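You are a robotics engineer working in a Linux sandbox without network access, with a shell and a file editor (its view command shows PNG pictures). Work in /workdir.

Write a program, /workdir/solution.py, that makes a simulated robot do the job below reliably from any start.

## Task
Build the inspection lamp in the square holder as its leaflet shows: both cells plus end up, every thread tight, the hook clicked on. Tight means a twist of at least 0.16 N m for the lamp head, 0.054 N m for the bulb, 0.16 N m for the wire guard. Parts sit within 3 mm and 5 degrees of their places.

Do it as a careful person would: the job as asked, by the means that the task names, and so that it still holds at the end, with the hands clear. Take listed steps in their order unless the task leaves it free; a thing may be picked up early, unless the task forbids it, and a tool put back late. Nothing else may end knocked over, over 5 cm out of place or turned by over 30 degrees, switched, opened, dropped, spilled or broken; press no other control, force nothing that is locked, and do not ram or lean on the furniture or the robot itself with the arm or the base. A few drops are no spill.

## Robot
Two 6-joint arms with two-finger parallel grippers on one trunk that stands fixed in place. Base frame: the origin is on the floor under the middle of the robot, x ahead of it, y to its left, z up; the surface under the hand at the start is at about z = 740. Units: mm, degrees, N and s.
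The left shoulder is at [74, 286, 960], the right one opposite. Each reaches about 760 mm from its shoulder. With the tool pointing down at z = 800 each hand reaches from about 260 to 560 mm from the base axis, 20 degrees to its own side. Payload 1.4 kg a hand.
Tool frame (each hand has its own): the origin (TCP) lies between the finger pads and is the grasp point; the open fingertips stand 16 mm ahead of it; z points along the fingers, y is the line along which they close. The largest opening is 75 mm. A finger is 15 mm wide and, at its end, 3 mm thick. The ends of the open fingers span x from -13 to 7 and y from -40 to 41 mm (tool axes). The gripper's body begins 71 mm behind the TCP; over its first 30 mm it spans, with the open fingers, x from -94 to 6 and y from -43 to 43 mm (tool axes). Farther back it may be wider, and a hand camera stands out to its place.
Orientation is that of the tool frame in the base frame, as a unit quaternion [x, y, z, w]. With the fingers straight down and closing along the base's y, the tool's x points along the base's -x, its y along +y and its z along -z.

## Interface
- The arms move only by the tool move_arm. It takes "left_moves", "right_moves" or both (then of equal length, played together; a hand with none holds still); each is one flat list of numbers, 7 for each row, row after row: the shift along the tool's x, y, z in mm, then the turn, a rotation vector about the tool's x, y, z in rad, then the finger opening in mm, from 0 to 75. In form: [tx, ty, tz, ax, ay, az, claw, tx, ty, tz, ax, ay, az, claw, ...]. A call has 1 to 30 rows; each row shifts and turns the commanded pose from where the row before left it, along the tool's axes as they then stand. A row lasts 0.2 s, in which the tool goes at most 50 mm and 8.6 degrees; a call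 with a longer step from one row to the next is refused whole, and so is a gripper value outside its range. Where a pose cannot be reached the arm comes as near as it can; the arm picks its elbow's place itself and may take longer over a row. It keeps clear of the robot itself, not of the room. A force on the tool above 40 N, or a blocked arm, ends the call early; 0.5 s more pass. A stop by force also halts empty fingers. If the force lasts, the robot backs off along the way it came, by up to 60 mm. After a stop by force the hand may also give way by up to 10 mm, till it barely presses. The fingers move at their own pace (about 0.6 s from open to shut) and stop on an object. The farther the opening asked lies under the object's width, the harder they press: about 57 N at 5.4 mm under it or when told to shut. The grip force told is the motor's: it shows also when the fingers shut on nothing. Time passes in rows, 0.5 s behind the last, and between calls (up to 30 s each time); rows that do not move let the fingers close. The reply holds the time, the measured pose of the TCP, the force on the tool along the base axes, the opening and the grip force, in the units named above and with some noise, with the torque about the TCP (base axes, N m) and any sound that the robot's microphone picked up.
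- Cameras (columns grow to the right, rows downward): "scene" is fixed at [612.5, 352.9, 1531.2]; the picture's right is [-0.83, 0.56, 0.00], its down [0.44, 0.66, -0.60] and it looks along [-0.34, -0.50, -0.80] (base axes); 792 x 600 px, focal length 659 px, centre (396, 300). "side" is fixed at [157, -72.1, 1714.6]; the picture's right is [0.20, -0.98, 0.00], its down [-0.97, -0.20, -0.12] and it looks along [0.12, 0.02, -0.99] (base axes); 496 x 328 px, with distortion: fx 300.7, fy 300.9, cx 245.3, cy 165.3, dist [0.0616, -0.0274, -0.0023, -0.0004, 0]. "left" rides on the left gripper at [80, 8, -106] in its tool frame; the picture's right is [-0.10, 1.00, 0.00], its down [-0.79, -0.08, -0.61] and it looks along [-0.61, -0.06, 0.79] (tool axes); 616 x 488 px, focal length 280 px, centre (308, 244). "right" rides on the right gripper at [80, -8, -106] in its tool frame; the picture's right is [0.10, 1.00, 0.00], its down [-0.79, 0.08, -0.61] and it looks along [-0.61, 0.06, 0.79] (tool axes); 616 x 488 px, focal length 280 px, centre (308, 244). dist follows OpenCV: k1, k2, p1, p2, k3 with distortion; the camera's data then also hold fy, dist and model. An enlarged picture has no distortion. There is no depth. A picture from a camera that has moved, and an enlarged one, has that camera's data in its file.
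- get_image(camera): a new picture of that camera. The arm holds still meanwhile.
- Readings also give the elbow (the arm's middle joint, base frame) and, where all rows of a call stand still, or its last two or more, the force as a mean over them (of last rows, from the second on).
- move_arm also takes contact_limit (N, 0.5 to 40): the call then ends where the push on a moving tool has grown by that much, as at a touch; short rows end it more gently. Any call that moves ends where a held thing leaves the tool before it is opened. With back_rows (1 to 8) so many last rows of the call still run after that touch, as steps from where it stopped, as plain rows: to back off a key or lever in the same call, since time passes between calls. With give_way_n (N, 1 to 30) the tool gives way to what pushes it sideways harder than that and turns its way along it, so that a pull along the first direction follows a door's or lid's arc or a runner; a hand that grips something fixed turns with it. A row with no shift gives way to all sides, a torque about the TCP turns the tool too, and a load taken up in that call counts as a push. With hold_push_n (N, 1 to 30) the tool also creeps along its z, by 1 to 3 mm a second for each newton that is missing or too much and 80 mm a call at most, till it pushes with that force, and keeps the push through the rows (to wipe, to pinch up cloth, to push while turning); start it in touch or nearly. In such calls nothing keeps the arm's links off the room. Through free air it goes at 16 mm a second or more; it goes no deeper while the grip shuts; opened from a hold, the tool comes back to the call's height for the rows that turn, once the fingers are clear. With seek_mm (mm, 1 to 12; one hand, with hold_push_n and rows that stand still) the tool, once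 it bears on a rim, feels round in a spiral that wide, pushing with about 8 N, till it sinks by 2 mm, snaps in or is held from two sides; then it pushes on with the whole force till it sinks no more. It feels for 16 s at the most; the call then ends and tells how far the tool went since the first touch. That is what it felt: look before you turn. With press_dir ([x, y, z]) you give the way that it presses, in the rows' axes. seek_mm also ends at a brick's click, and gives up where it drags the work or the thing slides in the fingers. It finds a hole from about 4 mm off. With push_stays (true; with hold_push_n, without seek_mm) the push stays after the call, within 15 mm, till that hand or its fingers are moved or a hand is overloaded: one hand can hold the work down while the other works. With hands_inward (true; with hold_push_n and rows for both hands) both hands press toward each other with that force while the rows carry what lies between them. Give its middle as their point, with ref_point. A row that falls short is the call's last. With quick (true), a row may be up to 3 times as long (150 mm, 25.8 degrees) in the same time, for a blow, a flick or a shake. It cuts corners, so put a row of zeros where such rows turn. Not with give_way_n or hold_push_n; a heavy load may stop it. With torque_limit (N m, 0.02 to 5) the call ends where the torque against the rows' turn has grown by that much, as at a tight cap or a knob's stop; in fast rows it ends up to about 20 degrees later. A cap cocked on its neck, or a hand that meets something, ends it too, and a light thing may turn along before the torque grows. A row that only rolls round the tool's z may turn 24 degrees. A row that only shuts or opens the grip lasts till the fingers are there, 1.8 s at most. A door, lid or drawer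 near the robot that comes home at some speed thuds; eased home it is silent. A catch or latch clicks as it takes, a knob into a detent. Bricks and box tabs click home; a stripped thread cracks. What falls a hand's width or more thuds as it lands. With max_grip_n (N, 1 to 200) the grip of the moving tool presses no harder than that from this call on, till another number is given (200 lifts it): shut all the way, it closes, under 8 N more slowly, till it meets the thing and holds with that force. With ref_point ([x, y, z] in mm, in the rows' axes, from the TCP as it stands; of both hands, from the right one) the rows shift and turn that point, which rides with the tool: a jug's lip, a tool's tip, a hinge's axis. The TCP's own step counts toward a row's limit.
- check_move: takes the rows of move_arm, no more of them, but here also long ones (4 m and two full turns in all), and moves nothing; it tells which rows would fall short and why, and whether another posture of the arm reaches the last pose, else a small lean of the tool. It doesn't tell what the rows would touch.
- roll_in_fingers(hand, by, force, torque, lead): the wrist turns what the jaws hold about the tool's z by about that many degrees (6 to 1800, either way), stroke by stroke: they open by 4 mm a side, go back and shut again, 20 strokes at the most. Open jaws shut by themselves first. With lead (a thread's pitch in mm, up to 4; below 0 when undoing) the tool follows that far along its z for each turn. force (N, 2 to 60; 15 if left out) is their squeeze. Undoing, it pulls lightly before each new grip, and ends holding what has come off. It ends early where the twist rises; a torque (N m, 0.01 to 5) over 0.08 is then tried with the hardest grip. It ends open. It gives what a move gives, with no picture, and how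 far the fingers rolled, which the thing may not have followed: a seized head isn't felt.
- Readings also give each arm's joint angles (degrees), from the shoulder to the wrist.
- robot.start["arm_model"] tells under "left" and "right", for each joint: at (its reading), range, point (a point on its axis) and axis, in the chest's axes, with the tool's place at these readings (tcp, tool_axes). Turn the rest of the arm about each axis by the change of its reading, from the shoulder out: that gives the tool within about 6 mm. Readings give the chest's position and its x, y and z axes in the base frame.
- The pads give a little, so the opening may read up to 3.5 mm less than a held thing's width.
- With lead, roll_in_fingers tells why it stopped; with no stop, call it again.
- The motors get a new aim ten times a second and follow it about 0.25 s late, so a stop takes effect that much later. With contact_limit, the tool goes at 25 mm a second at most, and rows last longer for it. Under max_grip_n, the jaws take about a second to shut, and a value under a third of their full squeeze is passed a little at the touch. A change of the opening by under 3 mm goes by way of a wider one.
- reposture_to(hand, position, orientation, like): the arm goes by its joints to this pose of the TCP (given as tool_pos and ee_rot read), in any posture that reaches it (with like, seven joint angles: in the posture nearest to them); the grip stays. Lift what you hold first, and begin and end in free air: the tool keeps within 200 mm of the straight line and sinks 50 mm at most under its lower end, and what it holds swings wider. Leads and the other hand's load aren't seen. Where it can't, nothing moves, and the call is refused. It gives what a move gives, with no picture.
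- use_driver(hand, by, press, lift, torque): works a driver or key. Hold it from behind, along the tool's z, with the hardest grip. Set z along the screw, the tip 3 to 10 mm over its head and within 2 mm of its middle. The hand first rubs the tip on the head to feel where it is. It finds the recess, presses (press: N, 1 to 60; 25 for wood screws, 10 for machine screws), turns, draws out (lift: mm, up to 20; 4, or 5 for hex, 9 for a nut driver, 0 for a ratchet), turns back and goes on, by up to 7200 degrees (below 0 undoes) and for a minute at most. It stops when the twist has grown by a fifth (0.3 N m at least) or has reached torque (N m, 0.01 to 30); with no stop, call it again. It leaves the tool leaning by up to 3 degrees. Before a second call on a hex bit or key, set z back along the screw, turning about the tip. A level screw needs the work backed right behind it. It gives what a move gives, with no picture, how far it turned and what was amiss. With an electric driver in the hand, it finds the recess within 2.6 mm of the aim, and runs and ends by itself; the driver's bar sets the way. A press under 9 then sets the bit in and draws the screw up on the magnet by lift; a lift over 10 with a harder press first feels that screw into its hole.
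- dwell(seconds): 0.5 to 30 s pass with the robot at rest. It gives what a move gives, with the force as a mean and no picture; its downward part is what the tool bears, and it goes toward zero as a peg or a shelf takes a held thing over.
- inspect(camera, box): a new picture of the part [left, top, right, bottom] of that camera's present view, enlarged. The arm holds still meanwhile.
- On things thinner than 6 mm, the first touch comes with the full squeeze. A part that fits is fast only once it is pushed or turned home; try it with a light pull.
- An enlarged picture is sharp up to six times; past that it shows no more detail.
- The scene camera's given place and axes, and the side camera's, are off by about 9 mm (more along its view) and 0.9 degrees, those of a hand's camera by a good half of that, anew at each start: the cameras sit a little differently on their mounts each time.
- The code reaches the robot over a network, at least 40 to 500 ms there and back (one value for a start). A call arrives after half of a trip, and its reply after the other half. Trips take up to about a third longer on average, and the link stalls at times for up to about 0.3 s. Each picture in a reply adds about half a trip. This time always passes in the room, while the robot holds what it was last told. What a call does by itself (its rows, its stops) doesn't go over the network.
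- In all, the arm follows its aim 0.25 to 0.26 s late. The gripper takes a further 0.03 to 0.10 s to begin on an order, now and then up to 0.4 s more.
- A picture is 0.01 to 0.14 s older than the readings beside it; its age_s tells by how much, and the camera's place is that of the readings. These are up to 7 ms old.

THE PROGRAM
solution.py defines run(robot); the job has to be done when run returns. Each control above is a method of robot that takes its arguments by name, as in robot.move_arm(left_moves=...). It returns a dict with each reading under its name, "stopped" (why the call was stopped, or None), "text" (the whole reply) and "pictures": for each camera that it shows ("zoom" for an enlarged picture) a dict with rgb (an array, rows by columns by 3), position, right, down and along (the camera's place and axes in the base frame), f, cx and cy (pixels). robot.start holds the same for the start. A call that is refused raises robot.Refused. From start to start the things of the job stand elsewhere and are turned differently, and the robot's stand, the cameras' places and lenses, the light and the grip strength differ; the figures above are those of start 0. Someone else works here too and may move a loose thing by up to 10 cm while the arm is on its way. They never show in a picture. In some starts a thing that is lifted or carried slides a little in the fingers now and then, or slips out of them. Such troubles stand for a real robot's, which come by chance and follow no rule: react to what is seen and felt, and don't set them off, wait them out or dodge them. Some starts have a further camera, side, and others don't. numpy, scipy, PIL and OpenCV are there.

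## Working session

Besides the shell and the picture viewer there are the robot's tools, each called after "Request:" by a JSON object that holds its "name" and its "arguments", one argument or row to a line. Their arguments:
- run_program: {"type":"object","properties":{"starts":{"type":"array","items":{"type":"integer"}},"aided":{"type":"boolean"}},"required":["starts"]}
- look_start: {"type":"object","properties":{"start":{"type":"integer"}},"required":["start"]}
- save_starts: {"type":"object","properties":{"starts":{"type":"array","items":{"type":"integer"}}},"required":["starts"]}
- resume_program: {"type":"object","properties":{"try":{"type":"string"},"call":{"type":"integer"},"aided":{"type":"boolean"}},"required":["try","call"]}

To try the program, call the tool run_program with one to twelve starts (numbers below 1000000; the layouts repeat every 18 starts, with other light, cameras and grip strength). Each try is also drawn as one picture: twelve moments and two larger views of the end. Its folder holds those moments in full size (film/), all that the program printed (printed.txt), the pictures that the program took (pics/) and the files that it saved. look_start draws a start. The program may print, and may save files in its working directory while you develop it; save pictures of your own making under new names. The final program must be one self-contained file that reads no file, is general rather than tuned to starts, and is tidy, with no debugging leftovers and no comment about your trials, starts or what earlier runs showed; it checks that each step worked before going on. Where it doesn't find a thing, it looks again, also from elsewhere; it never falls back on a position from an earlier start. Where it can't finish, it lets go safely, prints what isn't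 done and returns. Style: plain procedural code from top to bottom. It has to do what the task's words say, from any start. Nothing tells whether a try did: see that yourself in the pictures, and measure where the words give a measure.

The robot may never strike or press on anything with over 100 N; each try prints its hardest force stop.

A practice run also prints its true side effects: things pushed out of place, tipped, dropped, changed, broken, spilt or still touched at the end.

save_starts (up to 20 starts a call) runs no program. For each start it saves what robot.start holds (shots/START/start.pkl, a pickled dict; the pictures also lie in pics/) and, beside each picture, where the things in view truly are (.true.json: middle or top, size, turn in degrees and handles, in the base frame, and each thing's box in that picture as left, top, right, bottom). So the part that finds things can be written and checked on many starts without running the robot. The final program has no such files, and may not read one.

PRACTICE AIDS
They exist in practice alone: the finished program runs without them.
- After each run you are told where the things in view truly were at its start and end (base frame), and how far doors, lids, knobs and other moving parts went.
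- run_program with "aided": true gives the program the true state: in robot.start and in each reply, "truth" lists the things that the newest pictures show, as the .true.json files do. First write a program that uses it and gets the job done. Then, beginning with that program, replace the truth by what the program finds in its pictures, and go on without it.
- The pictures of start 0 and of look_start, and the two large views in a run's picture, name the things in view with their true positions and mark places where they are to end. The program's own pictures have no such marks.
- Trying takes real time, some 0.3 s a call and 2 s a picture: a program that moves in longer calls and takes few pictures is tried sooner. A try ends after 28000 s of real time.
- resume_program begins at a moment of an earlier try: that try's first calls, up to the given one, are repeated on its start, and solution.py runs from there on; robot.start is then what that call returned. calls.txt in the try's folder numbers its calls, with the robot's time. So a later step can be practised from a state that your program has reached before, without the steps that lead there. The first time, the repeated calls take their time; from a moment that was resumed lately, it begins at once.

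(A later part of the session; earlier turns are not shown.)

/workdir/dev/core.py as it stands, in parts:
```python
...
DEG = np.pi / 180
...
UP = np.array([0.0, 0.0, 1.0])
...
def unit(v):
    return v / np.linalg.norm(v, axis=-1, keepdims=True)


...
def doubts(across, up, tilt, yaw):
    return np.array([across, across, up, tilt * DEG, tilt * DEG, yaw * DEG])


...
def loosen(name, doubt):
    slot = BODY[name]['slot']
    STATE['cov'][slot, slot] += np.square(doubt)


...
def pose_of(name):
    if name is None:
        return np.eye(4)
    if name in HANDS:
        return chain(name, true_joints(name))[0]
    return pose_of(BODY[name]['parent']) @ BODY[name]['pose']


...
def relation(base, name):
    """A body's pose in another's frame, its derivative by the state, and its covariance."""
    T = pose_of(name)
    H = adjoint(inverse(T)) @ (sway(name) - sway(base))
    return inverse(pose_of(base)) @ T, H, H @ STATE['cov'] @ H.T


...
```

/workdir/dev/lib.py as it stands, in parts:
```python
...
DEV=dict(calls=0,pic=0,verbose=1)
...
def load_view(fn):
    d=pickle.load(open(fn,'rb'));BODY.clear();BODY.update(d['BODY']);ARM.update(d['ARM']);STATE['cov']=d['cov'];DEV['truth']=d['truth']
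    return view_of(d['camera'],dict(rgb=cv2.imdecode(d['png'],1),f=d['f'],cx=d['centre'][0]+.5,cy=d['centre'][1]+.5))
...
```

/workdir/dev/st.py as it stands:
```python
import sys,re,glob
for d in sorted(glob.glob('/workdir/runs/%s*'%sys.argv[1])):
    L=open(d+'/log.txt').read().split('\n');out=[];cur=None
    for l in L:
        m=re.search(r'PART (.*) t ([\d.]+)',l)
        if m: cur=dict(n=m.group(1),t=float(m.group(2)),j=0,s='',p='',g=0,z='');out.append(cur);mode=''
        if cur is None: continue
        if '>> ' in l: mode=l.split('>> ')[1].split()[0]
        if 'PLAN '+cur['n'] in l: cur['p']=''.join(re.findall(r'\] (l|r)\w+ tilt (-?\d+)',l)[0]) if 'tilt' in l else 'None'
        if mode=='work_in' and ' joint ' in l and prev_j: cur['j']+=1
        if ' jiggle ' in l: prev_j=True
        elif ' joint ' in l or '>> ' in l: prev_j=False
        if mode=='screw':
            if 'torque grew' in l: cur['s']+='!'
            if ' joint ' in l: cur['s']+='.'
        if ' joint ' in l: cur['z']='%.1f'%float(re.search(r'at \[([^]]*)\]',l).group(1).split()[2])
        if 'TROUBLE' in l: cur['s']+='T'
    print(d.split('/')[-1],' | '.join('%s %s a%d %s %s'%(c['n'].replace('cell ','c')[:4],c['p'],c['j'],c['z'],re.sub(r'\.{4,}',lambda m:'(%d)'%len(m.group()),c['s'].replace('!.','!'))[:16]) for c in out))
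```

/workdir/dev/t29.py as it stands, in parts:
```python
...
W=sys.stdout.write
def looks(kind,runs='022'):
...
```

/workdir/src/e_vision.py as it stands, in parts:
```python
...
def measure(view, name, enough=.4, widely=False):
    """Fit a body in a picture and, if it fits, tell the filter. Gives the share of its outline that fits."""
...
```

Request:
{"name": "run_program", "arguments": {
  "starts": [57,58,59,60,61,62,63,65,66,67,68,69],
  "aided": true
}}

```text
start 57: the program ran to its end; ended at 933 s after 477 calls; force stops 0; side effects: none; picture: runs/023_start57/film.png
truly, at the start (base frame, mm): lamp handle middle [616.0, 17.0, 794.0], turned 124.0 degrees; dry cell middle [473.0, 178.0, 765.0], turned 125.0 degrees; dry cell middle [337.0, 282.0, 765.0], turned -18.0 degrees; reflector middle [624.0, -58.0, 748.0], turned -37.0 degrees; lamp globe middle [343.0, -129.0, 774.0], turned 108.0 degrees; lamp head middle [602.0, 229.0, 758.0], turned 12.0 degrees; bulb middle [560.0, 115.0, 765.0], turned -147.0 degrees; wire guard middle [463.0, -115.0, 783.0], turned -123.0 degrees; swivel hook middle [321.0, 167.0, 767.0], turned -174.0 degrees; yellow patch lead middle [395.0, -407.0, 743.0]; yellow banana plug middle [541.0, -485.0, 747.0], turned 90.0 degrees; yellow banana plug middle [541.0, -329.0, 747.0], turned 90.0 degrees; blue banana plug middle [541.0, -532.0, 747.0], turned 90.0 degrees; red scrap tray middle [365.0, 400.0, 752.0], turned -87.0 degrees; black thumb nut middle [465.0, 519.0, 876.0], turned -90.0 degrees; stripped gear middle [515.0, 415.0, 754.0], turned -90.0 degrees
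truly, at the end (base frame, mm): lamp handle middle [465.0, 40.0, 799.0], turned 92.0 degrees; dry cell middle [466.0, 40.0, 828.0], turned 123.0 degrees; dry cell middle [465.0, 40.0, 778.0], turned -55.0 degrees; reflector middle [465.0, 40.0, 875.0], turned 10.0 degrees; lamp globe middle [465.0, 40.0, 901.0], turned 134.0 degrees; lamp head middle [465.0, 40.0, 863.0], turned -11.0 degrees; bulb middle [465.0, 40.0, 894.0], turned -157.0 degrees; wire guard middle [465.0, 40.0, 911.0], turned -149.0 degrees; swivel hook middle [465.0, 40.0, 975.0], turned 110.0 degrees; black thumb nut middle [465.0, 519.0, 876.0], turned -90.0 degrees; red scrap tray middle [365.0, 400.0, 752.0], turned -87.0 degrees; gearbox cover middle [465.0, 580.0, 858.0], turned -90.0 degrees; yellow patch lead middle [395.0, -407.0, 743.0]; stripped gear middle [515.0, 415.0, 754.0], turned -90.0 degrees; yellow banana plug middle [541.0, -485.0, 747.0], turned 90.0 degrees; blue banana plug middle [541.0, -532.0, 747.0], turned 90.0 degrees
the cell 1 is not where it was || ['The lamp is built.'] t 933.0

start 58: the program ran to its end; ended at 1294 s after 691 calls; force stops 0; side effects: none; picture: runs/023_start58/film.png
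truly, at the start (base frame, mm): lamp handle middle [505.0, 115.0, 794.0], turned -39.0 degrees; dry cell middle [439.0, 179.0, 765.0], turned 102.0 degrees; dry cell middle [342.0, 167.0, 765.0], turned -22.0 degrees; reflector middle [385.0, 33.0, 748.0], turned 121.0 degrees; lamp globe middle [577.0, 116.0, 774.0], turned -115.0 degrees; lamp head middle [511.0, 205.0, 758.0], turned -2.0 degrees; bulb middle [580.0, -118.0, 765.0], turned -171.0 degrees; wire guard middle [371.0, -201.0, 783.0], turned 2.0 degrees; swivel hook middle [498.0, -125.0, 767.0], turned 55.0 degrees; black thumb nut middle [515.0, 469.0, 876.0], turned -90.0 degrees; gearbox cover middle [515.0, 530.0, 858.0], turned -90.0 degrees; red scrap tray middle [415.0, 350.0, 752.0], turned -87.0 degrees; stripped gear middle [565.0, 365.0, 754.0], turned -90.0 degrees; yellow patch lead middle [445.0, -457.0, 743.0]; yellow banana plug middle [591.0, -379.0, 747.0], turned 90.0 degrees
truly, at the end (base frame, mm): lamp handle middle [515.0, -10.0, 799.0], turned 1.0 degrees; dry cell middle [514.0, -10.0, 778.0], turned 83.0 degrees; dry cell middle [516.0, -10.0, 828.0], turned -45.0 degrees; reflector middle [515.0, -10.0, 875.0], turned 129.0 degrees; lamp globe middle [515.0, -10.0, 901.0], turned -130.0 degrees; lamp head middle [515.0, -10.0, 863.0], turned -21.0 degrees; bulb middle [515.0, -10.0, 894.0], turned -175.0 degrees; wire guard middle [515.0, -10.0, 911.0], turned 28.0 degrees; swivel hook middle [515.0, -10.0, 975.0], turned 65.0 degrees; black thumb nut middle [515.0, 469.0, 876.0], turned -90.0 degrees; gearbox cover middle [515.0, 530.0, 858.0], turned -90.0 degrees; red scrap tray middle [415.0, 350.0, 752.0], turned -87.0 degrees; yellow patch lead middle [445.0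, -457.0, 743.0]; stripped gear middle [565.0, 365.0, 754.0], turned -90.0 degrees; yellow banana plug middle [591.0, -535.0, 747.0], turned 90.0 degrees; yellow banana plug middle [591.0, -379.0, 747.0], turned 90.0 degrees
the globe does not go in || ['The lamp is built.'] t 1294.3

start 59: the program ran to its end; ended at 1077 s after 490 calls; force stops 0; side effects: none; picture: runs/023_start59/film.png
truly, at the start (base frame, mm): lamp handle middle [553.0, -60.0, 794.0], turned 105.0 degrees; dry cell middle [528.0, 260.0, 765.0], turned -35.0 degrees; dry cell middle [477.0, 81.0, 765.0], turned 101.0 degrees; reflector middle [457.0, 211.0, 748.0], turned 93.0 degrees; lamp globe middle [364.0, -57.0, 774.0], turned 55.0 degrees; lamp head middle [540.0, 11.0, 758.0], turned -91.0 degrees; bulb middle [297.0, -28.0, 765.0], turned -23.0 degrees; wire guard middle [552.0, -140.0, 783.0], turned -77.0 degrees; swivel hook middle [346.0, 37.0, 767.0], turned -167.0 degrees; black thumb nut middle [415.0, 469.0, 876.0], turned -90.0 degrees; gearbox cover middle [415.0, 530.0, 858.0], turned -90.0 degrees; red scrap tray middle [315.0, 350.0, 752.0], turned -87.0 degrees; stripped gear middle [465.0, 365.0, 754.0], turned -90.0 degrees; yellow banana plug middle [491.0, -379.0, 747.0], turned 90.0 degrees; yellow patch lead middle [345.0, -457.0, 743.0]
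truly, at the end (base frame, mm): lamp handle middle [415.0, -10.0, 799.0], turned 91.0 degrees; dry cell middle [416.0, -10.0, 828.0], turned -69.0 degrees; dry cell middle [416.0, -11.0, 778.0], turned 126.0 degrees; reflector middle [416.0, -10.0, 875.0], turned 61.0 degrees; lamp globe middle [416.0, -10.0, 901.0], turned 58.0 degrees; lamp head middle [415.0, -10.0, 863.0], turned -99.0 degrees; bulb middle [415.0, -10.0, 893.0], turned -2.0 degrees; wire guard middle [415.0, -10.0, 911.0], turned -54.0 degrees; swivel hook middle [415.0, -10.0, 975.0], turned -175.0 degrees; black thumb nut middle [415.0, 469.0, 876.0], turned -90.0 degrees; gearbox cover middle [415.0, 530.0, 858.0], turned -90.0 degrees; yellow patch lead middle [345.0, -457.0, 743.0]; red scrap tray middle [315.0, 350.0, 752.0], turned -87.0 degrees; stripped gear middle [465.0, 365.0, 754.0], turned -90.0 degrees; yellow banana plug middle [491.0, -379.0, 747.0], turned 90.0 degrees; yellow banana plug middle [491.0, -535.0, 747.0], turned 90.0 degrees
 || ['The lamp is built.'] t 1076.7

start 60: the program ran to its end; ended at 363 s after 203 calls; force stops 0; side effects: none; picture: runs/023_start60/film.png
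truly, at the start (base frame, mm): lamp handle middle [328.0, -26.0, 794.0], turned -160.0 degrees; dry cell middle [553.0, 98.0, 765.0], turned -24.0 degrees; dry cell middle [268.0, 108.0, 765.0], turned 45.0 degrees; reflector middle [382.0, -193.0, 748.0], turned 151.0 degrees; lamp globe middle [485.0, 71.0, 774.0], turned -111.0 degrees; lamp head middle [373.0, 77.0, 758.0], turned 108.0 degrees; bulb middle [534.0, -188.0, 765.0], turned 56.0 degrees; wire guard middle [498.0, -331.0, 783.0], turned 72.0 degrees; swivel hook middle [343.0, -315.0, 767.0], turned 102.0 degrees; black thumb nut middle [415.0, 369.0, 876.0], turned -90.0 degrees; gearbox cover middle [415.0, 430.0, 858.0], turned -90.0 degrees; red scrap tray middle [315.0, 250.0, 752.0], turned -87.0 degrees; stripped gear middle [465.0, 265.0, 754.0], turned -90.0 degrees; yellow banana plug middle [491.0, -479.0, 747.0], turned 90.0 degrees; yellow patch lead middle [345.0, -557.0, 743.0]; lamp leaflet middle [717.0, -92.0, 873.0], turned -86.0 degrees
truly, at the end (base frame, mm): lamp handle middle [415.0, -110.0, 799.0], turned -180.0 degrees; dry cell middle [415.0, -111.0, 778.0], turned -65.0 degrees; dry cell middle [416.0, -110.0, 828.0], turned 57.0 degrees; reflector middle [382.0, -193.0, 748.0], turned 151.0 degrees; lamp globe middle [485.0, 71.0, 774.0], turned -111.0 degrees; lamp head middle [373.0, 77.0, 758.0], turned 108.0 degrees; bulb middle [534.0, -188.0, 765.0], turned 56.0 degrees; wire guard middle [498.0, -331.0, 783.0], turned 72.0 degrees; swivel hook middle [343.0, -315.0, 767.0], turned 102.0 degrees; gearbox cover middle [415.0, 430.0, 858.0], turned -90.0 degrees; black thumb nut middle [415.0, 369.0, 876.0], turned -90.0 degrees; yellow patch lead middle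 [345.0, -557.0, 743.0]; yellow banana plug middle [491.0, -479.0, 747.0], turned 90.0 degrees; red scrap tray middle [315.0, 250.0, 752.0], turned -87.0 degrees; yellow banana plug middle [491.0, -635.0, 747.0], turned 90.0 degrees; stripped gear middle [465.0, 265.0, 754.0], turned -90.0 degrees
the cell 1 is not where it was; the cell 2 sticks out of the handle; the fingers missed the cell 2; the fingers missed the cell 2; the fingers missed the cell 2; the cell 2 is not where it was; the fingers missed the cell 2; not done: cell 2, head, reflector, bulb, globe, guard, hook || ['The lamp is not finished; not done: cell 2, head, reflector, bulb, globe, guard, hook.'] t 362.7

start 61: the program ran to its end; ended at 1302 s after 526 calls; force stops 0; side effects: none; picture: runs/023_start61/film.png
truly, at the start (base frame, mm): lamp handle middle [417.0, 110.0, 794.0], turned 83.0 degrees; dry cell middle [336.0, 116.0, 765.0], turned 164.0 degrees; dry cell middle [206.0, 20.0, 765.0], turned 28.0 degrees; reflector middle [518.0, -36.0, 748.0], turned -107.0 degrees; lamp globe middle [483.0, -102.0, 774.0], turned 19.0 degrees; lamp head middle [542.0, 193.0, 758.0], turned 48.0 degrees; bulb middle [374.0, 46.0, 765.0], turned -161.0 degrees; wire guard middle [371.0, -218.0, 783.0], turned -75.0 degrees; swivel hook middle [204.0, -203.0, 767.0], turned 37.0 degrees; red scrap tray middle [265.0, 300.0, 752.0], turned -87.0 degrees; black thumb nut middle [365.0, 419.0, 876.0], turned -90.0 degrees; stripped gear middle [415.0, 315.0, 754.0], turned -90.0 degrees; lamp leaflet middle [652.0, -94.0, 873.0], turned -89.0 degrees; yellow banana plug middle [441.0, -429.0, 747.0], turned 90.0 degrees; gearbox cover middle [365.0, 480.0, 858.0],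 turned -90.0 degrees
truly, at the end (base frame, mm): lamp handle middle [365.0, -60.0, 799.0], turned 91.0 degrees; dry cell middle [365.0, -59.0, 778.0], turned 145.0 degrees; dry cell middle [365.0, -59.0, 828.0], turned -84.0 degrees; reflector middle [365.0, -60.0, 875.0], turned -71.0 degrees; lamp globe middle [365.0, -60.0, 901.0], turned 23.0 degrees; lamp head middle [365.0, -60.0, 863.0], turned 12.0 degrees; bulb middle [365.0, -60.0, 893.0], turned 169.0 degrees; wire guard middle [365.0, -60.0, 911.0], turned -75.0 degrees; swivel hook middle [365.0, -60.0, 975.0], turned -108.0 degrees; black thumb nut middle [365.0, 419.0, 876.0], turned -90.0 degrees; gearbox cover middle [365.0, 480.0, 858.0], turned -90.0 degrees; yellow patch lead middle [295.0, -507.0, 743.0]; red scrap tray middle [265.0, 300.0, 752.0], turned -87.0 degrees; yellow banana plug middle [441.0, -429.0, 747.0], turned 90.0 degrees; stripped gear middle [415.0, 315.0, 754.0], turned -90.0 degrees; yellow banana plug middle [441.0, -585.0, 747.0], turned 90.0 degrees
the cell 1 is not where it was || ['The lamp is built.'] t 1301.9

start 62: the program ran to its end; ended at 942 s after 468 calls; force stops 0; side effects: none; picture: runs/023_start62/film.png
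truly, at the start (base frame, mm): lamp handle middle [608.0, 22.0, 794.0], turned 121.0 degrees; dry cell middle [576.0, 301.0, 765.0], turned 142.0 degrees; dry cell middle [392.0, 151.0, 765.0], turned -137.0 degrees; reflector middle [388.0, 251.0, 748.0], turned 9.0 degrees; lamp globe middle [551.0, -67.0, 774.0], turned 129.0 degrees; lamp head middle [614.0, 115.0, 758.0], turned 149.0 degrees; bulb middle [515.0, 100.0, 770.0], turned 75.0 degrees; wire guard middle [465.0, -70.0, 783.0], turned 72.0 degrees; swivel hook middle [390.0, -105.0, 767.0], turned 133.0 degrees; yellow patch lead middle [445.0, -357.0, 743.0]; yellow banana plug middle [591.0, -279.0, 747.0], turned 90.0 degrees; red scrap tray middle [415.0, 450.0, 752.0], turned -87.0 degrees
truly, at the end (base frame, mm): lamp handle middle [515.0, 90.0, 799.0], turned 92.0 degrees; dry cell middle [515.0, 90.0, 778.0], turned 121.0 degrees; dry cell middle [515.0, 90.0, 828.0], turned -136.0 degrees; reflector middle [516.0, 90.0, 875.0], turned -6.0 degrees; lamp globe middle [516.0, 91.0, 901.0], turned 121.0 degrees; lamp head middle [515.0, 90.0, 863.0], turned -156.0 degrees; bulb middle [515.0, 90.0, 894.0], turned 78.0 degrees; wire guard middle [515.0, 90.0, 911.0], turned 110.0 degrees; swivel hook middle [515.0, 90.0, 975.0], turned 160.0 degrees; red scrap tray middle [415.0, 450.0, 752.0], turned -87.0 degrees; black thumb nut middle [515.0, 569.0, 876.0], turned -90.0 degrees; yellow patch lead middle [445.0, -357.0, 743.0]; gearbox cover middle [515.0, 630.0, 858.0], turned -90.0 degrees; stripped gear middle [565.0, 465.0, 754.0], turned -90.0 degrees; yellow banana plug middle [591.0, -435.0, 747.0], turned 90.0 degrees; blue banana plug middle [591.0, -482.0, 747.0], turned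 90.0 degrees
 || ['The lamp is built.'] t 942.1

start 63: the program ran to its end; ended at 1223 s after 636 calls; force stops 0; side effects: none; picture: runs/023_start63/film.png
truly, at the start (base frame, mm): lamp handle middle [266.0, -167.0, 794.0], turned 120.0 degrees; dry cell middle [427.0, 319.0, 765.0], turned 114.0 degrees; dry cell middle [411.0, 148.0, 765.0], turned -94.0 degrees; reflector middle [360.0, 187.0, 748.0], turned 93.0 degrees; lamp globe middle [488.0, -53.0, 774.0], turned 54.0 degrees; lamp head middle [362.0, -63.0, 758.0], turned -63.0 degrees; bulb middle [333.0, 52.0, 765.0], turned -117.0 degrees; wire guard middle [356.0, -165.0, 783.0], turned -171.0 degrees; swivel hook middle [510.0, 27.0, 767.0], turned 115.0 degrees; yellow patch lead middle [345.0, -407.0, 743.0]; yellow banana plug middle [491.0, -329.0, 747.0], turned 90.0 degrees; red scrap tray middle [315.0, 400.0, 752.0], turned -87.0 degrees
truly, at the end (base frame, mm): lamp handle middle [415.0, 40.0, 799.0], turned 91.0 degrees; dry cell middle [414.0, 40.0, 828.0], turned 77.0 degrees; dry cell middle [415.0, 41.0, 778.0], turned -101.0 degrees; reflector middle [415.0, 40.0, 875.0], turned 79.0 degrees; lamp globe middle [415.0, 40.0, 901.0], turned 9.0 degrees; lamp head middle [415.0, 40.0, 863.0], turned -77.0 degrees; bulb middle [415.0, 40.0, 893.0], turned -99.0 degrees; wire guard middle [415.0, 40.0, 911.0], turned -158.0 degrees; swivel hook middle [415.0, 40.0, 975.0], turned 180.0 degrees; black thumb nut middle [415.0, 519.0, 876.0], turned -90.0 degrees; gearbox cover middle [415.0, 580.0, 858.0], turned -90.0 degrees; yellow patch lead middle [345.0, -407.0, 743.0]; red scrap tray middle [315.0, 400.0, 752.0], turned -87.0 degrees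; yellow banana plug middle [491.0, -485.0, 747.0], turned 90.0 degrees; stripped gear middle [465.0, 415.0, 754.0], turned -90.0 degrees; blue banana plug middle [491.0, -532.0, 747.0], turned 90.0 degrees
the globe does not go in; the globe is not where it was || ['The lamp is built.'] t 1223.0

start 65: the program ran to its end; ended at 889 s after 446 calls; force stops 0; side effects: none; picture: runs/023_start65/film.png
truly, at the start (base frame, mm): lamp handle middle [344.0, 50.0, 794.0], turned 81.0 degrees; dry cell middle [399.0, 116.0, 765.0], turned 122.0 degrees; dry cell middle [251.0, -2.0, 765.0], turned -85.0 degrees; reflector middle [507.0, -106.0, 748.0], turned -143.0 degrees; lamp globe middle [462.0, -204.0, 774.0], turned -56.0 degrees; lamp head middle [269.0, -120.0, 758.0], turned 99.0 degrees; bulb middle [434.0, -5.0, 765.0], turned -90.0 degrees; wire guard middle [465.0, -307.0, 783.0], turned -47.0 degrees; swivel hook middle [371.0, -193.0, 767.0], turned -63.0 degrees; black thumb nut middle [365.0, 369.0, 876.0], turned -90.0 degrees; gearbox cover middle [365.0, 430.0, 858.0], turned -90.0 degrees; red scrap tray middle [265.0, 250.0, 752.0], turned -87.0 degrees; stripped gear middle [415.0, 265.0, 754.0], turned -90.0 degrees; yellow banana plug middle [441.0, -479.0, 747.0], turned 90.0 degrees; gearbox leaflet middle [674.0, 430.0, 873.0], turned -90.0 degrees; yellow patch lead middle [295.0, -557.0, 743.0]
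truly, at the end (base frame, mm): lamp handle middle [365.0, -110.0, 799.0], turned 91.0 degrees; dry cell middle [365.0, -109.0, 828.0], turned 105.0 degrees; dry cell middle [364.0, -110.0, 778.0], turned -142.0 degrees; reflector middle [366.0, -110.0, 875.0], turned -160.0 degrees; lamp globe middle [366.0, -109.0, 901.0], turned -19.0 degrees; lamp head middle [365.0, -110.0, 863.0], turned 49.0 degrees; bulb middle [365.0, -110.0, 893.0], turned -77.0 degrees; wire guard middle [365.0, -110.0, 911.0], turned -25.0 degrees; swivel hook middle [365.0, -110.0, 975.0], turned -130.0 degrees; gearbox cover middle [365.0, 430.0, 858.0], turned -90.0 degrees; black thumb nut middle [365.0, 369.0, 876.0], turned -90.0 degrees; yellow patch lead middle [295.0, -557.0, 743.0]; yellow banana plug middle [441.0, -479.0, 747.0], turned 90.0 degrees; red scrap tray middle [265.0, 250.0, 752.0], turned -87.0 degrees; stripped gear middle [415.0, 265.0, 754.0], turned -90.0 degrees; yellow banana plug middle [441.0, -635.0, 747.0], turned 90.0 degrees
 || ['The lamp is built.'] t 889.0

start 66: the program ran to its end; ended at 965 s after 432 calls; force stops 0; side effects: none; picture: runs/023_start66/film.png
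truly, at the start (base frame, mm): lamp handle middle [429.0, 165.0, 794.0], turned -54.0 degrees; dry cell middle [461.0, 328.0, 765.0], turned 108.0 degrees; dry cell middle [364.0, 10.0, 765.0], turned -5.0 degrees; reflector middle [605.0, 6.0, 748.0], turned 179.0 degrees; lamp globe middle [573.0, -72.0, 774.0], turned 41.0 degrees; lamp head middle [587.0, 245.0, 758.0], turned 127.0 degrees; bulb middle [422.0, 229.0, 765.0], turned -72.0 degrees; wire guard middle [532.0, -169.0, 783.0], turned 164.0 degrees; swivel hook middle [432.0, -109.0, 767.0], turned -75.0 degrees; red scrap tray middle [365.0, 400.0, 752.0], turned -87.0 degrees; black thumb nut middle [465.0, 519.0, 876.0], turned -90.0 degrees; stripped gear middle [515.0, 415.0, 754.0], turned -90.0 degrees; gearbox cover middle [465.0, 580.0, 858.0], turned -90.0 degrees; yellow patch lead middle [395.0, -407.0, 743.0]; yellow banana plug middle [541.0, -329.0, 747.0], turned 90.0 degrees
truly, at the end (base frame, mm): lamp handle middle [465.0, 40.0, 799.0], turned -89.0 degrees; dry cell middle [466.0, 41.0, 778.0], turned 74.0 degrees; dry cell middle [466.0, 40.0, 828.0], turned 38.0 degrees; reflector middle [465.0, 40.0, 875.0], turned -164.0 degrees; lamp globe middle [465.0, 40.0, 901.0], turned 22.0 degrees; lamp head middle [465.0, 40.0, 863.0], turned 102.0 degrees; bulb middle [465.0, 40.0, 893.0], turned -92.0 degrees; wire guard middle [465.0, 40.0, 911.0], turned -170.0 degrees; swivel hook middle [465.0, 40.0, 975.0], turned -103.0 degrees; black thumb nut middle [465.0, 519.0, 876.0], turned -90.0 degrees; gearbox cover middle [465.0, 580.0, 858.0], turned -90.0 degrees; red scrap tray middle [365.0, 400.0, 752.0], turned -87.0 degrees; yellow patch lead middle [395.0, -407.0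, 743.0]; stripped gear middle [515.0, 415.0, 754.0], turned -90.0 degrees; yellow banana plug middle [541.0, -485.0, 747.0], turned 90.0 degrees; blue banana plug middle [541.0, -532.0, 747.0], turned 90.0 degrees
 || ['The lamp is built.'] t 965.0

start 67: the program ran to its end; ended at 1084 s after 462 calls; force stops 0; side effects: none; picture: runs/023_start67/film.png
truly, at the start (base frame, mm): lamp handle middle [408.0, -4.0, 794.0], turned -57.0 degrees; dry cell middle [544.0, 126.0, 765.0], turned -53.0 degrees; dry cell middle [404.0, 196.0, 765.0], turned -116.0 degrees; reflector middle [558.0, 60.0, 748.0], turned 101.0 degrees; lamp globe middle [339.0, -104.0, 774.0], turned 177.0 degrees; lamp head middle [258.0, 15.0, 758.0], turned -97.0 degrees; bulb middle [312.0, 257.0, 765.0], turned -23.0 degrees; wire guard middle [505.0, -114.0, 783.0], turned -75.0 degrees; swivel hook middle [260.0, -69.0, 767.0], turned 115.0 degrees; red scrap tray middle [315.0, 450.0, 752.0], turned -87.0 degrees; black thumb nut middle [415.0, 569.0, 876.0], turned -90.0 degrees; stripped gear middle [465.0, 465.0, 754.0], turned -90.0 degrees; yellow banana plug middle [491.0, -279.0, 747.0], turned 90.0 degrees; yellow patch lead middle [345.0, -357.0, 743.0]; gearbox cover middle [415.0, 630.0, 858.0], turned -90.0 degrees
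truly, at the end (base frame, mm): lamp handle middle [415.0, 90.0, 799.0], turned -89.0 degrees; dry cell middle [415.0, 90.0, 828.0], turned -54.0 degrees; dry cell middle [415.0, 91.0, 778.0], turned -130.0 degrees; reflector middle [415.0, 91.0, 875.0], turned 106.0 degrees; lamp globe middle [415.0, 91.0, 901.0], turned -171.0 degrees; lamp head middle [415.0, 90.0, 863.0], turned 164.0 degrees; bulb middle [415.0, 90.0, 893.0], turned -41.0 degrees; wire guard middle [415.0, 90.0, 911.0], turned -50.0 degrees; swivel hook middle [415.0, 90.0, 975.0], turned 82.0 degrees; black thumb nut middle [415.0, 569.0, 876.0], turned -90.0 degrees; red scrap tray middle [315.0, 450.0, 752.0], turned -87.0 degrees; gearbox cover middle [415.0, 630.0, 858.0], turned -90.0 degrees; yellow patch lead middle [345.0, -357.0, 743.0]; stripped gear middle [465.0, 465.0, 754.0], turned -90.0 degrees; yellow banana plug middle [491.0, -435.0, 747.0], turned 90.0 degrees; blue banana plug middle [491.0, -482.0, 747.0], turned 90.0 degrees
 || ['The lamp is built.'] t 1083.7

start 68: the program ran to its end; ended at 907 s after 418 calls; force stops 0; side effects: none; picture: runs/023_start68/film.png
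truly, at the start (base frame, mm): lamp handle middle [535.0, -5.0, 794.0], turned -160.0 degrees; dry cell middle [389.0, 124.0, 765.0], turned 171.0 degrees; dry cell middle [495.0, 136.0, 765.0], turned 128.0 degrees; reflector middle [401.0, -81.0, 748.0], turned -158.0 degrees; lamp globe middle [241.0, -155.0, 774.0], turned 168.0 degrees; lamp head middle [476.0, 73.0, 758.0], turned -83.0 degrees; bulb middle [414.0, 219.0, 765.0], turned -133.0 degrees; wire guard middle [529.0, -115.0, 783.0], turned -152.0 degrees; swivel hook middle [327.0, 166.0, 767.0], turned 167.0 degrees; yellow patch lead middle [345.0, -407.0, 743.0]; red scrap tray middle [315.0, 400.0, 752.0], turned -87.0 degrees; black thumb nut middle [415.0, 519.0, 876.0], turned -90.0 degrees; stripped gear middle [465.0, 415.0, 754.0], turned -90.0 degrees; yellow banana plug middle [491.0, -485.0, 747.0], turned 90.0 degrees; blue banana plug middle [491.0, -532.0, 747.0], turned 90.0 degrees; yellow banana plug middle [491.0, -329.0, 747.0], turned 90.0 degrees
truly, at the end (base frame, mm): lamp handle middle [415.0, 40.0, 799.0], turned -179.0 degrees; dry cell middle [414.0, 40.0, 778.0], turned 143.0 degrees; dry cell middle [416.0, 40.0, 828.0], turned 176.0 degrees; reflector middle [415.0, 40.0, 875.0], turned -158.0 degrees; lamp globe middle [416.0, 40.0, 901.0], turned -135.0 degrees; lamp head middle [415.0, 40.0, 863.0], turned -109.0 degrees; bulb middle [415.0, 40.0, 894.0], turned -153.0 degrees; wire guard middle [415.0, 40.0, 911.0], turned -167.0 degrees; swivel hook middle [415.0, 40.0, 975.0], turned 157.0 degrees; black thumb nut middle [415.0, 519.0, 876.0], turned -90.0 degrees; gearbox cover middle [415.0, 580.0, 858.0], turned -90.0 degrees; yellow patch lead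 middle [345.0, -407.0, 743.0]; red scrap tray middle [315.0, 400.0, 752.0], turned -87.0 degrees; yellow banana plug middle [491.0, -485.0, 747.0], turned 90.0 degrees; stripped gear middle [465.0, 415.0, 754.0], turned -90.0 degrees; blue banana plug middle [491.0, -532.0, 747.0], turned 90.0 degrees
 || ['The lamp is built.'] t 906.8

start 69: the program ran to its end; ended at 1127 s after 536 calls; force stops 0; side effects: none; picture: runs/023_start69/film.png
truly, at the start (base frame, mm): lamp handle middle [551.0, 5.0, 794.0], turned 76.0 degrees; dry cell middle [585.0, 99.0, 765.0], turned -141.0 degrees; dry cell middle [486.0, 78.0, 765.0], turned 158.0 degrees; reflector middle [380.0, -173.0, 748.0], turned -45.0 degrees; lamp globe middle [494.0, -212.0, 774.0], turned 38.0 degrees; lamp head middle [372.0, 173.0, 758.0], turned 0.0 degrees; bulb middle [365.0, -2.0, 765.0], turned -30.0 degrees; wire guard middle [583.0, -214.0, 783.0], turned -162.0 degrees; swivel hook middle [535.0, -115.0, 767.0], turned 99.0 degrees; red scrap tray middle [365.0, 350.0, 752.0], turned -87.0 degrees; yellow patch lead middle [395.0, -457.0, 743.0]; yellow banana plug middle [541.0, -379.0, 747.0], turned 90.0 degrees; stripped gear middle [515.0, 365.0, 754.0], turned -90.0 degrees; black thumb nut middle [465.0, 469.0, 876.0], turned -90.0 degrees; yellow banana plug middle [541.0, -535.0, 747.0], turned 90.0 degrees; gearbox cover middle [465.0, 530.0, 858.0], turned -90.0 degrees
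truly, at the end (base frame, mm): lamp handle middle [465.0, -10.0, 799.0], turned 91.0 degrees; dry cell middle [466.0, -10.0, 778.0], turned -170.0 degrees; dry cell middle [466.0, -10.0, 828.0], turned 160.0 degrees; reflector middle [465.0, -10.0, 875.0], turned -22.0 degrees; lamp globe middle [465.0, -9.0, 901.0], turned 63.0 degrees; lamp head middle [465.0, -10.0, 863.0], turned -13.0 degrees; bulb middle [465.0, -10.0, 894.0], turned -41.0 degrees; wire guard middle [465.0, -10.0, 911.0], turned -136.0 degrees; swivel hook middle [465.0, -10.0, 975.0], turned 73.0 degrees; black thumb nut middle [465.0, 469.0, 876.0], turned -90.0 degrees; gearbox cover middle [465.0, 530.0, 858.0], turned -90.0 degrees; yellow patch lead middle [395.0, -457.0, 743.0]; red scrap tray middle [365.0, 350.0, 752.0], turned -87.0 degrees; stripped gear middle [515.0, 365.0, 754.0], turned -90.0 degrees; yellow banana plug middle [541.0, -379.0, 747.0], turned 90.0 degrees; yellow banana plug middle [541.0, -535.0, 747.0], turned 90.0 degrees
the cell 1 is not where it was || ['The lamp is built.'] t 1127.3
```

```bash
cd /workdir/dev; python3 st.py 023 | sed 's/023_start//; s/ a1 / /g'; cd ../runs; awk '/PART cell 2/{f=1} f' 023_start60/log.txt | grep -E "joint|jiggle|TROUBLE|>>|PLAN|gripped|seen_at|see (left|right) cell 2" | sed -E 's/ sd \[[^]]*\]?//; s/ +/ /g' | cut -c1-130 | sed -n 12,40p
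```

```text
57 hand l40 5.2  | c1 l25 a0  T | c1 r30 78.3  | c2 r40 57.6  | head l25 100.3 (9)!! | refl r40 21.8  | bulb l25 22.4 (9)!! | glob l25 22.3  | guar l35 22.1 (9)!! | hook l25 79.6 
58 hand r35 a2 5.2  | c1 r35 a2 80.5  | c2 r25 a2 57.5  | head l35 100.4 (9)!! | refl l25 21.8  | bulb r45 22.6 (9)!! | glob l30 a14 38.3 T | glob l35 a7 21.7  | guar l35 22.2 (9)!! | hook r35 79.4 
59 hand r25 5.1  | c1 r25 81.2  | c2 l25 57.4  | head l25 100.3 (9)!! | refl l25 a2 21.9  | bulb l25 22.4 (9)!! | glob r40 a8 21.9  | guar r35 22.1 (9)!! | hook l30 79.5 
60 hand r25 5.2  | c1 r40 a0  T | c1 l25 76.5  | c2 l25 77.3 T | c2 l30 a0  T | c2 l35 a0  T | c2 l40 a0  T | c2 l45 a0  T | c2 r25 a0  TT
61 hand r25 5.1  | c1 r25 a0  T | c1 l25 79.9  | c2 l25 57.4  | head l25 100.2 (9)!! | refl l30 22.0  | bulb l25 22.3 (9)!! | glob l25 a6 22.5  | guar l35 22.0 (9)!! | hook r25 79.8 
62 hand l35 5.2  | c1 l25 a2 78.2  | c2 l25 57.5  | head l40 100.3 (9)!! | refl l25 21.9  | bulb l30 22.4 (9)!! | glob l35 a2 21.9  | guar l35 22.1 (9)!! | hook l25 79.3 
63 hand r25 5.1  | c1 r25 79.9  | c2 l25 57.3  | head l35 100.4 (9)!! | refl l25 22.2  | bulb l50 22.7 (9)!! | glob l30 a14 38.8 T | glob r35 a0  T | glob l25 a4 22.4  | guar l35 a2 22.1 (9)!! | hook l30 79.4 
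65 hand r25 5.1  | c1 r25 81.6  | c2 r25 57.3  | head r45 100.3 (9)!! | refl r20 21.7  | bulb r25 22.5 (9)!! | glob r25 a3 22.3  | guar r35 22.1 (9)!! | hook r35 79.6 
66 hand r30 5.2  | c1 l25 78.7  | c2 l25 57.2  | head l25 100.3 (9)!! | refl l35 21.8  | bulb l25 22.4 (9)!! | glob l40 22.0  | guar r35 22.2 (9)!! | hook r30 79.4 
67 hand r25 5.1  | c1 r30 78.2  | c2 r40 57.4  | head r30 100.3 (9)!! | refl r30 21.7  | bulb r30 22.6 (9)!! | glob r25 a6 22.4  | guar r35 22.1 (9)!! | hook r25 79.5 
68 hand r25 5.2  | c1 r20 78.5  | c2 l25 57.2  | head l10 100.2 (9)!! | refl l25 21.7  | bulb l25 22.4 (9)!! | glob l45 a2 22.0  | guar l40 22.1 (9)!! | hook l25 79.8 
69 hand r25 5.2  | c1 l25 a0  T | c1 l30 a2 80.2  | c2 l30 57.3  | head l25 100.4 (9)!! | refl l25 22.0  | bulb l30 22.4 (9)!! | glob l45 a9 22.0  | guar r35 22.0 (9)!! | hook r25 79.6 
[130] joint left cell 2 [0.62 0.79] at [ -3.43 3.21 114.24] tilt [ 0.7 -1.1] | 
[130] >> work_in ['cell 2'] t 211.8
[133] see left cell 2 0.71 moved [-0.5 1. 0.4 0.9 0.6 0. ]
[133] joint left cell 2 [0.71 0.81] at [ -1.78 1. 111.39] tilt [ 0.9 -0.8] | 
[135] see left cell 2 0.67 moved [-0. -0. -0. -0. 0. 0.]
[135] joint left cell 2 [0.67 0.82] at [ -0. 0.23 114.27] tilt [-0.1 0. ] | 
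[136] jiggle r 0.3 cell 2 at [ -0.01 0.62 101.66] tilt [ 0.2 -0.1]
[137] jiggle r 0.3 cell 2 at [-0.64 -0.61 78. ] tilt [0. 0.1]
[138] see left cell 2 0.67 moved [-0.4 0.1 0.1 -0. 0.5 0. ]
[138] joint left cell 2 [0.67 0.84] at [-0.11 -0.37 77.33] tilt [ 0.5 -0.1] | 
[140] >> check_seat ['left', 'cell 2'] t 236.7
[141] see left cell 2 0.92 moved [ -0.2 0.7 -20.3 -0.2 0.8 0.1]
[141] seen_at cell 2 True
[141] TROUBLE the cell 2 sticks out of the handle | handle[415.0, -110.0] z745.0 t0 y180.0 cell[415.0, -111.0] z753.0 t0 y-65.0 ce
[141] >> empty_hand ['left'] t 236.7
[143] >> find_again ['cell 2'] t 241.4
[144] see left cell 2 0.68 moved [ 0.5 0.5 -2.4 0.3 -0.3 0. ]
[144] seen_at cell 2 True
[144] PLAN cell 2 [ 422. -121. 807.] -> [ 422. -121. 807.] left tilt 30 pick -49 put -49 swing -49..-49 cpu 41
[146] see left cell 2 0.71 moved [ 2.6 -0.5 1.7 -0. 0.2 0.2]
[148] see left cell 2 0.67 moved [-0.5 -0.8 -0. 0.2 -0. -0.1]
[150] see left cell 2 0.53 moved [ 2.1 -2.6 -1.1 0.9 0.3 -0. ]
[152] see left cell 2 0.51 moved [-0.6 0.7 -0.2 -0. 0. 0.1]
[154] gripped 35.4 16.0
[154] TROUBLE the fingers missed the cell 2 | cell[415.0, -110.0] z753.0 t0 y-65.0 cell[416.0, -109.0] z803.0 t0 y57.0
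[154] >> empty_hand ['left'] t 262.5
[156] >> find_again ['cell 2'] t 266.8
[157] see left cell 2 0.70 moved [ 0.3 -1.7 -0. -1.6 -0.8 -0.1]
[157] seen_at cell 2 True
```

```bash
cd /workdir/dev; export OMP_NUM_THREADS=1 OPENBLAS_NUM_THREADS=1; cat > t34.py <<'EOF'
from t29 import *
DEV['save']=0;DEV['verbose']=0
def show(d,n):
    v=load_view(f'{d}/s{n:04d}.pkl')
    s=[measure(v,x) for x in ('globe','head','handle')]
    loosen('reflector',doubts(1,0,1,0));s.append(measure(v,'reflector',.3))
    e=relation('head',v['camera'])[0][:3,3];a=-unit(e[:2]);b=np.array([-a[1],a[0]]);T=relation('head','globe')[0];U=relation('head','reflector')[0];H=pose_of('head');w=H[:3,:3].T@UP
    return '(%.1f %.1f z%.1f t%.1f %.1f r%.1f %.1f lamp %.1f %.1f)'%(T[:2,3]@a,T[:2,3]@b,T[2,3],T[:2,2]@a/DEG,T[:2,2]@b/DEG,U[:2,3]@a,U[:2,3]@b,-w[:2]@a/DEG,-w[:2]@b/DEG)
for s in sys.argv[1:]:
    d=glob.glob('/workdir/runs/'+s)[0];L=[(n,j) for dd,n,j in looks('globe',s)];k=0
    for (n0,j0),(n1,j1) in zip(L,L[1:]):
        if j1 and k<7: k+=1;W(f'{s[-2:]} {n1} {show(d,n0)} -> {show(d,n1)}\n')
EOF
python3 t34.py 023_start58 023_start63 023_start59 023_start69 023_start61
```

```text
58 345 (-0.4 0.9 z38.6 t0.3 0.1 r-0.7 -0.8 lamp -0.1 -0.3) -> (1.1 1.2 z38.9 t-1.1 -0.0 r-0.9 -0.7 lamp 0.0 -0.3)
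58 350 (0.8 0.5 z46.5 t-0.4 0.1 r-0.9 -0.7 lamp -0.0 -0.2) -> (2.9 0.7 z38.3 t-1.0 -0.2 r-0.7 -0.7 lamp -0.0 -0.2)
58 357 (-0.3 -0.7 z44.9 t-0.1 0.1 r-0.8 -0.8 lamp -0.0 -0.2) -> (2.1 1.4 z38.4 t-0.9 -0.2 r-0.8 -0.7 lamp 0.1 -0.2)
58 362 (0.3 0.7 z38.1 t0.4 0.0 r-0.8 -0.8 lamp -0.1 -0.2) -> (1.0 0.5 z38.3 t-0.6 -0.1 r-0.8 -0.7 lamp -0.0 -0.2)
58 367 (-0.3 0.6 z42.0 t-0.1 -0.0 r-0.9 -0.7 lamp -0.1 -0.2) -> (1.2 0.6 z38.2 t-0.5 -0.1 r-0.8 -0.7 lamp 0.1 -0.3)
58 374 (0.1 0.0 z42.6 t0.0 -0.0 r-0.7 -0.7 lamp -0.1 -0.2) -> (3.0 0.6 z38.3 t-1.0 -0.2 r-0.8 -0.7 lamp 0.0 -0.2)
58 387 (-0.7 1.2 z40.6 t0.2 0.1 r-1.1 -0.7 lamp -0.1 -0.2) -> (2.7 0.8 z38.3 t-0.8 -0.2 r-0.9 -0.6 lamp -0.0 -0.3)
63 330 (-0.6 0.8 z40.2 t0.0 -0.1 r-1.3 -0.6 lamp -0.1 -0.2) -> (2.9 0.5 z38.6 t-1.0 -0.0 r-0.9 -0.4 lamp -0.0 -0.4)
63 337 (0.4 0.6 z42.0 t0.0 -0.0 r-1.2 -0.5 lamp -0.1 -0.3) -> (2.0 0.5 z38.7 t-0.8 -0.0 r-1.1 -0.4 lamp -0.0 -0.2)
63 342 (0.2 1.0 z42.3 t-0.3 0.0 r-1.0 -0.4 lamp -0.1 -0.3) -> (2.1 -0.0 z38.7 t-0.8 -0.0 r-1.2 -0.4 lamp -0.1 -0.2)
63 349 (-0.5 0.1 z41.5 t0.0 0.1 r-1.0 -0.3 lamp -0.2 -0.2) -> (1.9 0.9 z38.7 t-0.6 -0.1 r-1.3 -0.3 lamp -0.0 -0.3)
63 354 (-0.4 -0.3 z40.7 t-0.2 0.1 r-1.1 -0.3 lamp -0.2 -0.2) -> (2.0 0.7 z38.7 t-1.1 -0.1 r-1.0 -0.3 lamp -0.0 -0.1)
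63 363 (-0.4 -0.4 z42.8 t-0.0 0.1 r-1.2 -0.3 lamp -0.1 -0.2) -> (3.0 0.2 z38.6 t-0.8 -0.1 r-1.1 -0.3 lamp -0.1 -0.2)
63 368 (-0.6 -0.3 z41.6 t-0.1 0.0 r-1.1 -0.3 lamp -0.2 -0.2) -> (2.6 0.1 z38.6 t-0.6 -0.1 r-0.9 -0.2 lamp -0.1 -0.1)
59 340 (0.9 -0.5 z40.1 t0.2 -0.2 r-0.3 -0.4 lamp 0.1 -0.2) -> (3.3 -0.7 z38.6 t-1.2 0.1 r-0.7 -0.4 lamp 0.2 -0.2)
59 347 (0.7 -0.2 z42.0 t-0.2 0.0 r-0.9 -0.4 lamp 0.0 -0.2) -> (3.8 -0.8 z38.5 t-0.9 0.3 r-0.9 -0.4 lamp 0.2 -0.2)
59 352 (0.2 -0.6 z41.0 t-0.0 0.1 r-0.8 -0.4 lamp 0.1 -0.2) -> (3.6 -0.8 z38.6 t-0.9 0.2 r-0.9 -0.4 lamp 0.2 -0.1)
59 359 (0.1 0.2 z41.4 t0.1 0.1 r-0.8 -0.4 lamp 0.1 -0.2) -> (3.8 0.8 z38.6 t-1.2 0.0 r-0.9 -0.5 lamp 0.1 -0.2)
59 364 (-0.4 0.6 z42.3 t0.1 0.1 r-1.0 -0.3 lamp 0.0 -0.2) -> (3.7 -0.9 z38.7 t-1.2 0.1 r-0.8 -0.2 lamp 0.3 -0.1)
59 369 (0.6 0.1 z41.9 t-0.3 0.1 r-0.9 -0.3 lamp 0.1 -0.1) -> (2.9 -1.1 z38.6 t-1.1 0.2 r-1.0 -0.2 lamp 0.1 -0.1)
59 379 (0.5 0.0 z41.3 t-0.1 -0.1 r-0.9 -0.2 lamp 0.0 -0.1) -> (0.9 -0.2 z28.7 t-1.2 0.3 r0.8 0.0 lamp 0.8 -0.5)
69 379 (0.4 0.8 z40.4 t-0.0 -0.1 r0.0 0.1 lamp -0.0 -0.1) -> (3.4 0.4 z38.4 t-0.6 -0.1 r0.4 0.2 lamp -0.0 -0.1)
69 386 (-0.3 -0.3 z42.2 t0.0 0.1 r-0.2 0.1 lamp 0.0 -0.0) -> (3.4 0.8 z38.5 t-0.7 -0.3 r-0.1 0.1 lamp 0.1 -0.1)
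69 393 (0.3 -0.0 z42.6 t-0.1 -0.0 r-0.3 0.2 lamp 0.0 -0.0) -> (3.6 -0.3 z38.6 t-1.3 -0.2 r-0.0 0.2 lamp 0.1 0.0)
69 398 (0.1 0.7 z42.6 t-0.2 0.1 r-0.4 0.1 lamp -0.0 0.0) -> (3.5 0.8 z38.4 t-0.9 -0.2 r-0.4 0.1 lamp -0.1 -0.1)
69 404 (-0.7 0.3 z40.5 t0.1 0.1 r-0.3 0.1 lamp -0.1 -0.0) -> (0.6 0.3 z28.6 t-2.9 -0.5 r0.5 0.2 lamp 2.0 0.2)
69 409 (-0.0 -0.8 z32.2 t-0.1 -0.1 r0.5 -0.1 lamp -0.1 -0.0) -> (0.5 0.3 z29.0 t-1.2 -0.3 r0.6 0.3 lamp 0.5 0.2)
69 414 (-0.1 0.5 z32.6 t-0.0 0.1 r0.5 0.3 lamp -0.0 -0.0) -> (0.6 0.1 z28.8 t-1.1 -0.1 r0.6 0.1 lamp 0.6 0.0)
61 390 (-0.4 0.4 z41.5 t0.2 -0.0 r0.6 0.1 lamp -0.2 0.2) -> (0.4 1.0 z29.2 t-1.0 -0.3 r0.2 0.5 lamp 0.1 0.3)
61 395 (-0.2 0.5 z32.9 t0.0 0.2 r0.1 0.7 lamp -0.0 0.1) -> (0.9 0.6 z28.9 t-0.6 -0.4 r0.6 0.3 lamp 0.0 0.3)
61 402 (-0.4 -0.1 z32.4 t0.1 0.0 r0.5 0.3 lamp -0.1 0.1) -> (0.9 -0.1 z29.3 t-0.7 -0.1 r0.7 -0.1 lamp 0.1 0.3)
61 407 (0.3 0.1 z32.8 t0.1 -0.0 r0.5 0.0 lamp -0.0 0.2) -> (0.8 -0.2 z29.2 t-0.9 -0.0 r0.7 -0.1 lamp 0.3 0.2)
61 412 (0.4 -0.5 z34.2 t-0.3 0.1 r0.6 -0.2 lamp -0.0 0.2) -> (0.8 -0.2 z29.2 t-1.0 -0.0 r0.7 -0.2 lamp 0.3 0.2)
61 420 (0.2 -0.3 z32.5 t0.0 -0.0 r0.6 -0.0 lamp 0.0 0.3) -> (0.2 -0.3 z22.3 t-0.1 -0.1 r0.2 0.4 lamp 0.1 0.3)
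```

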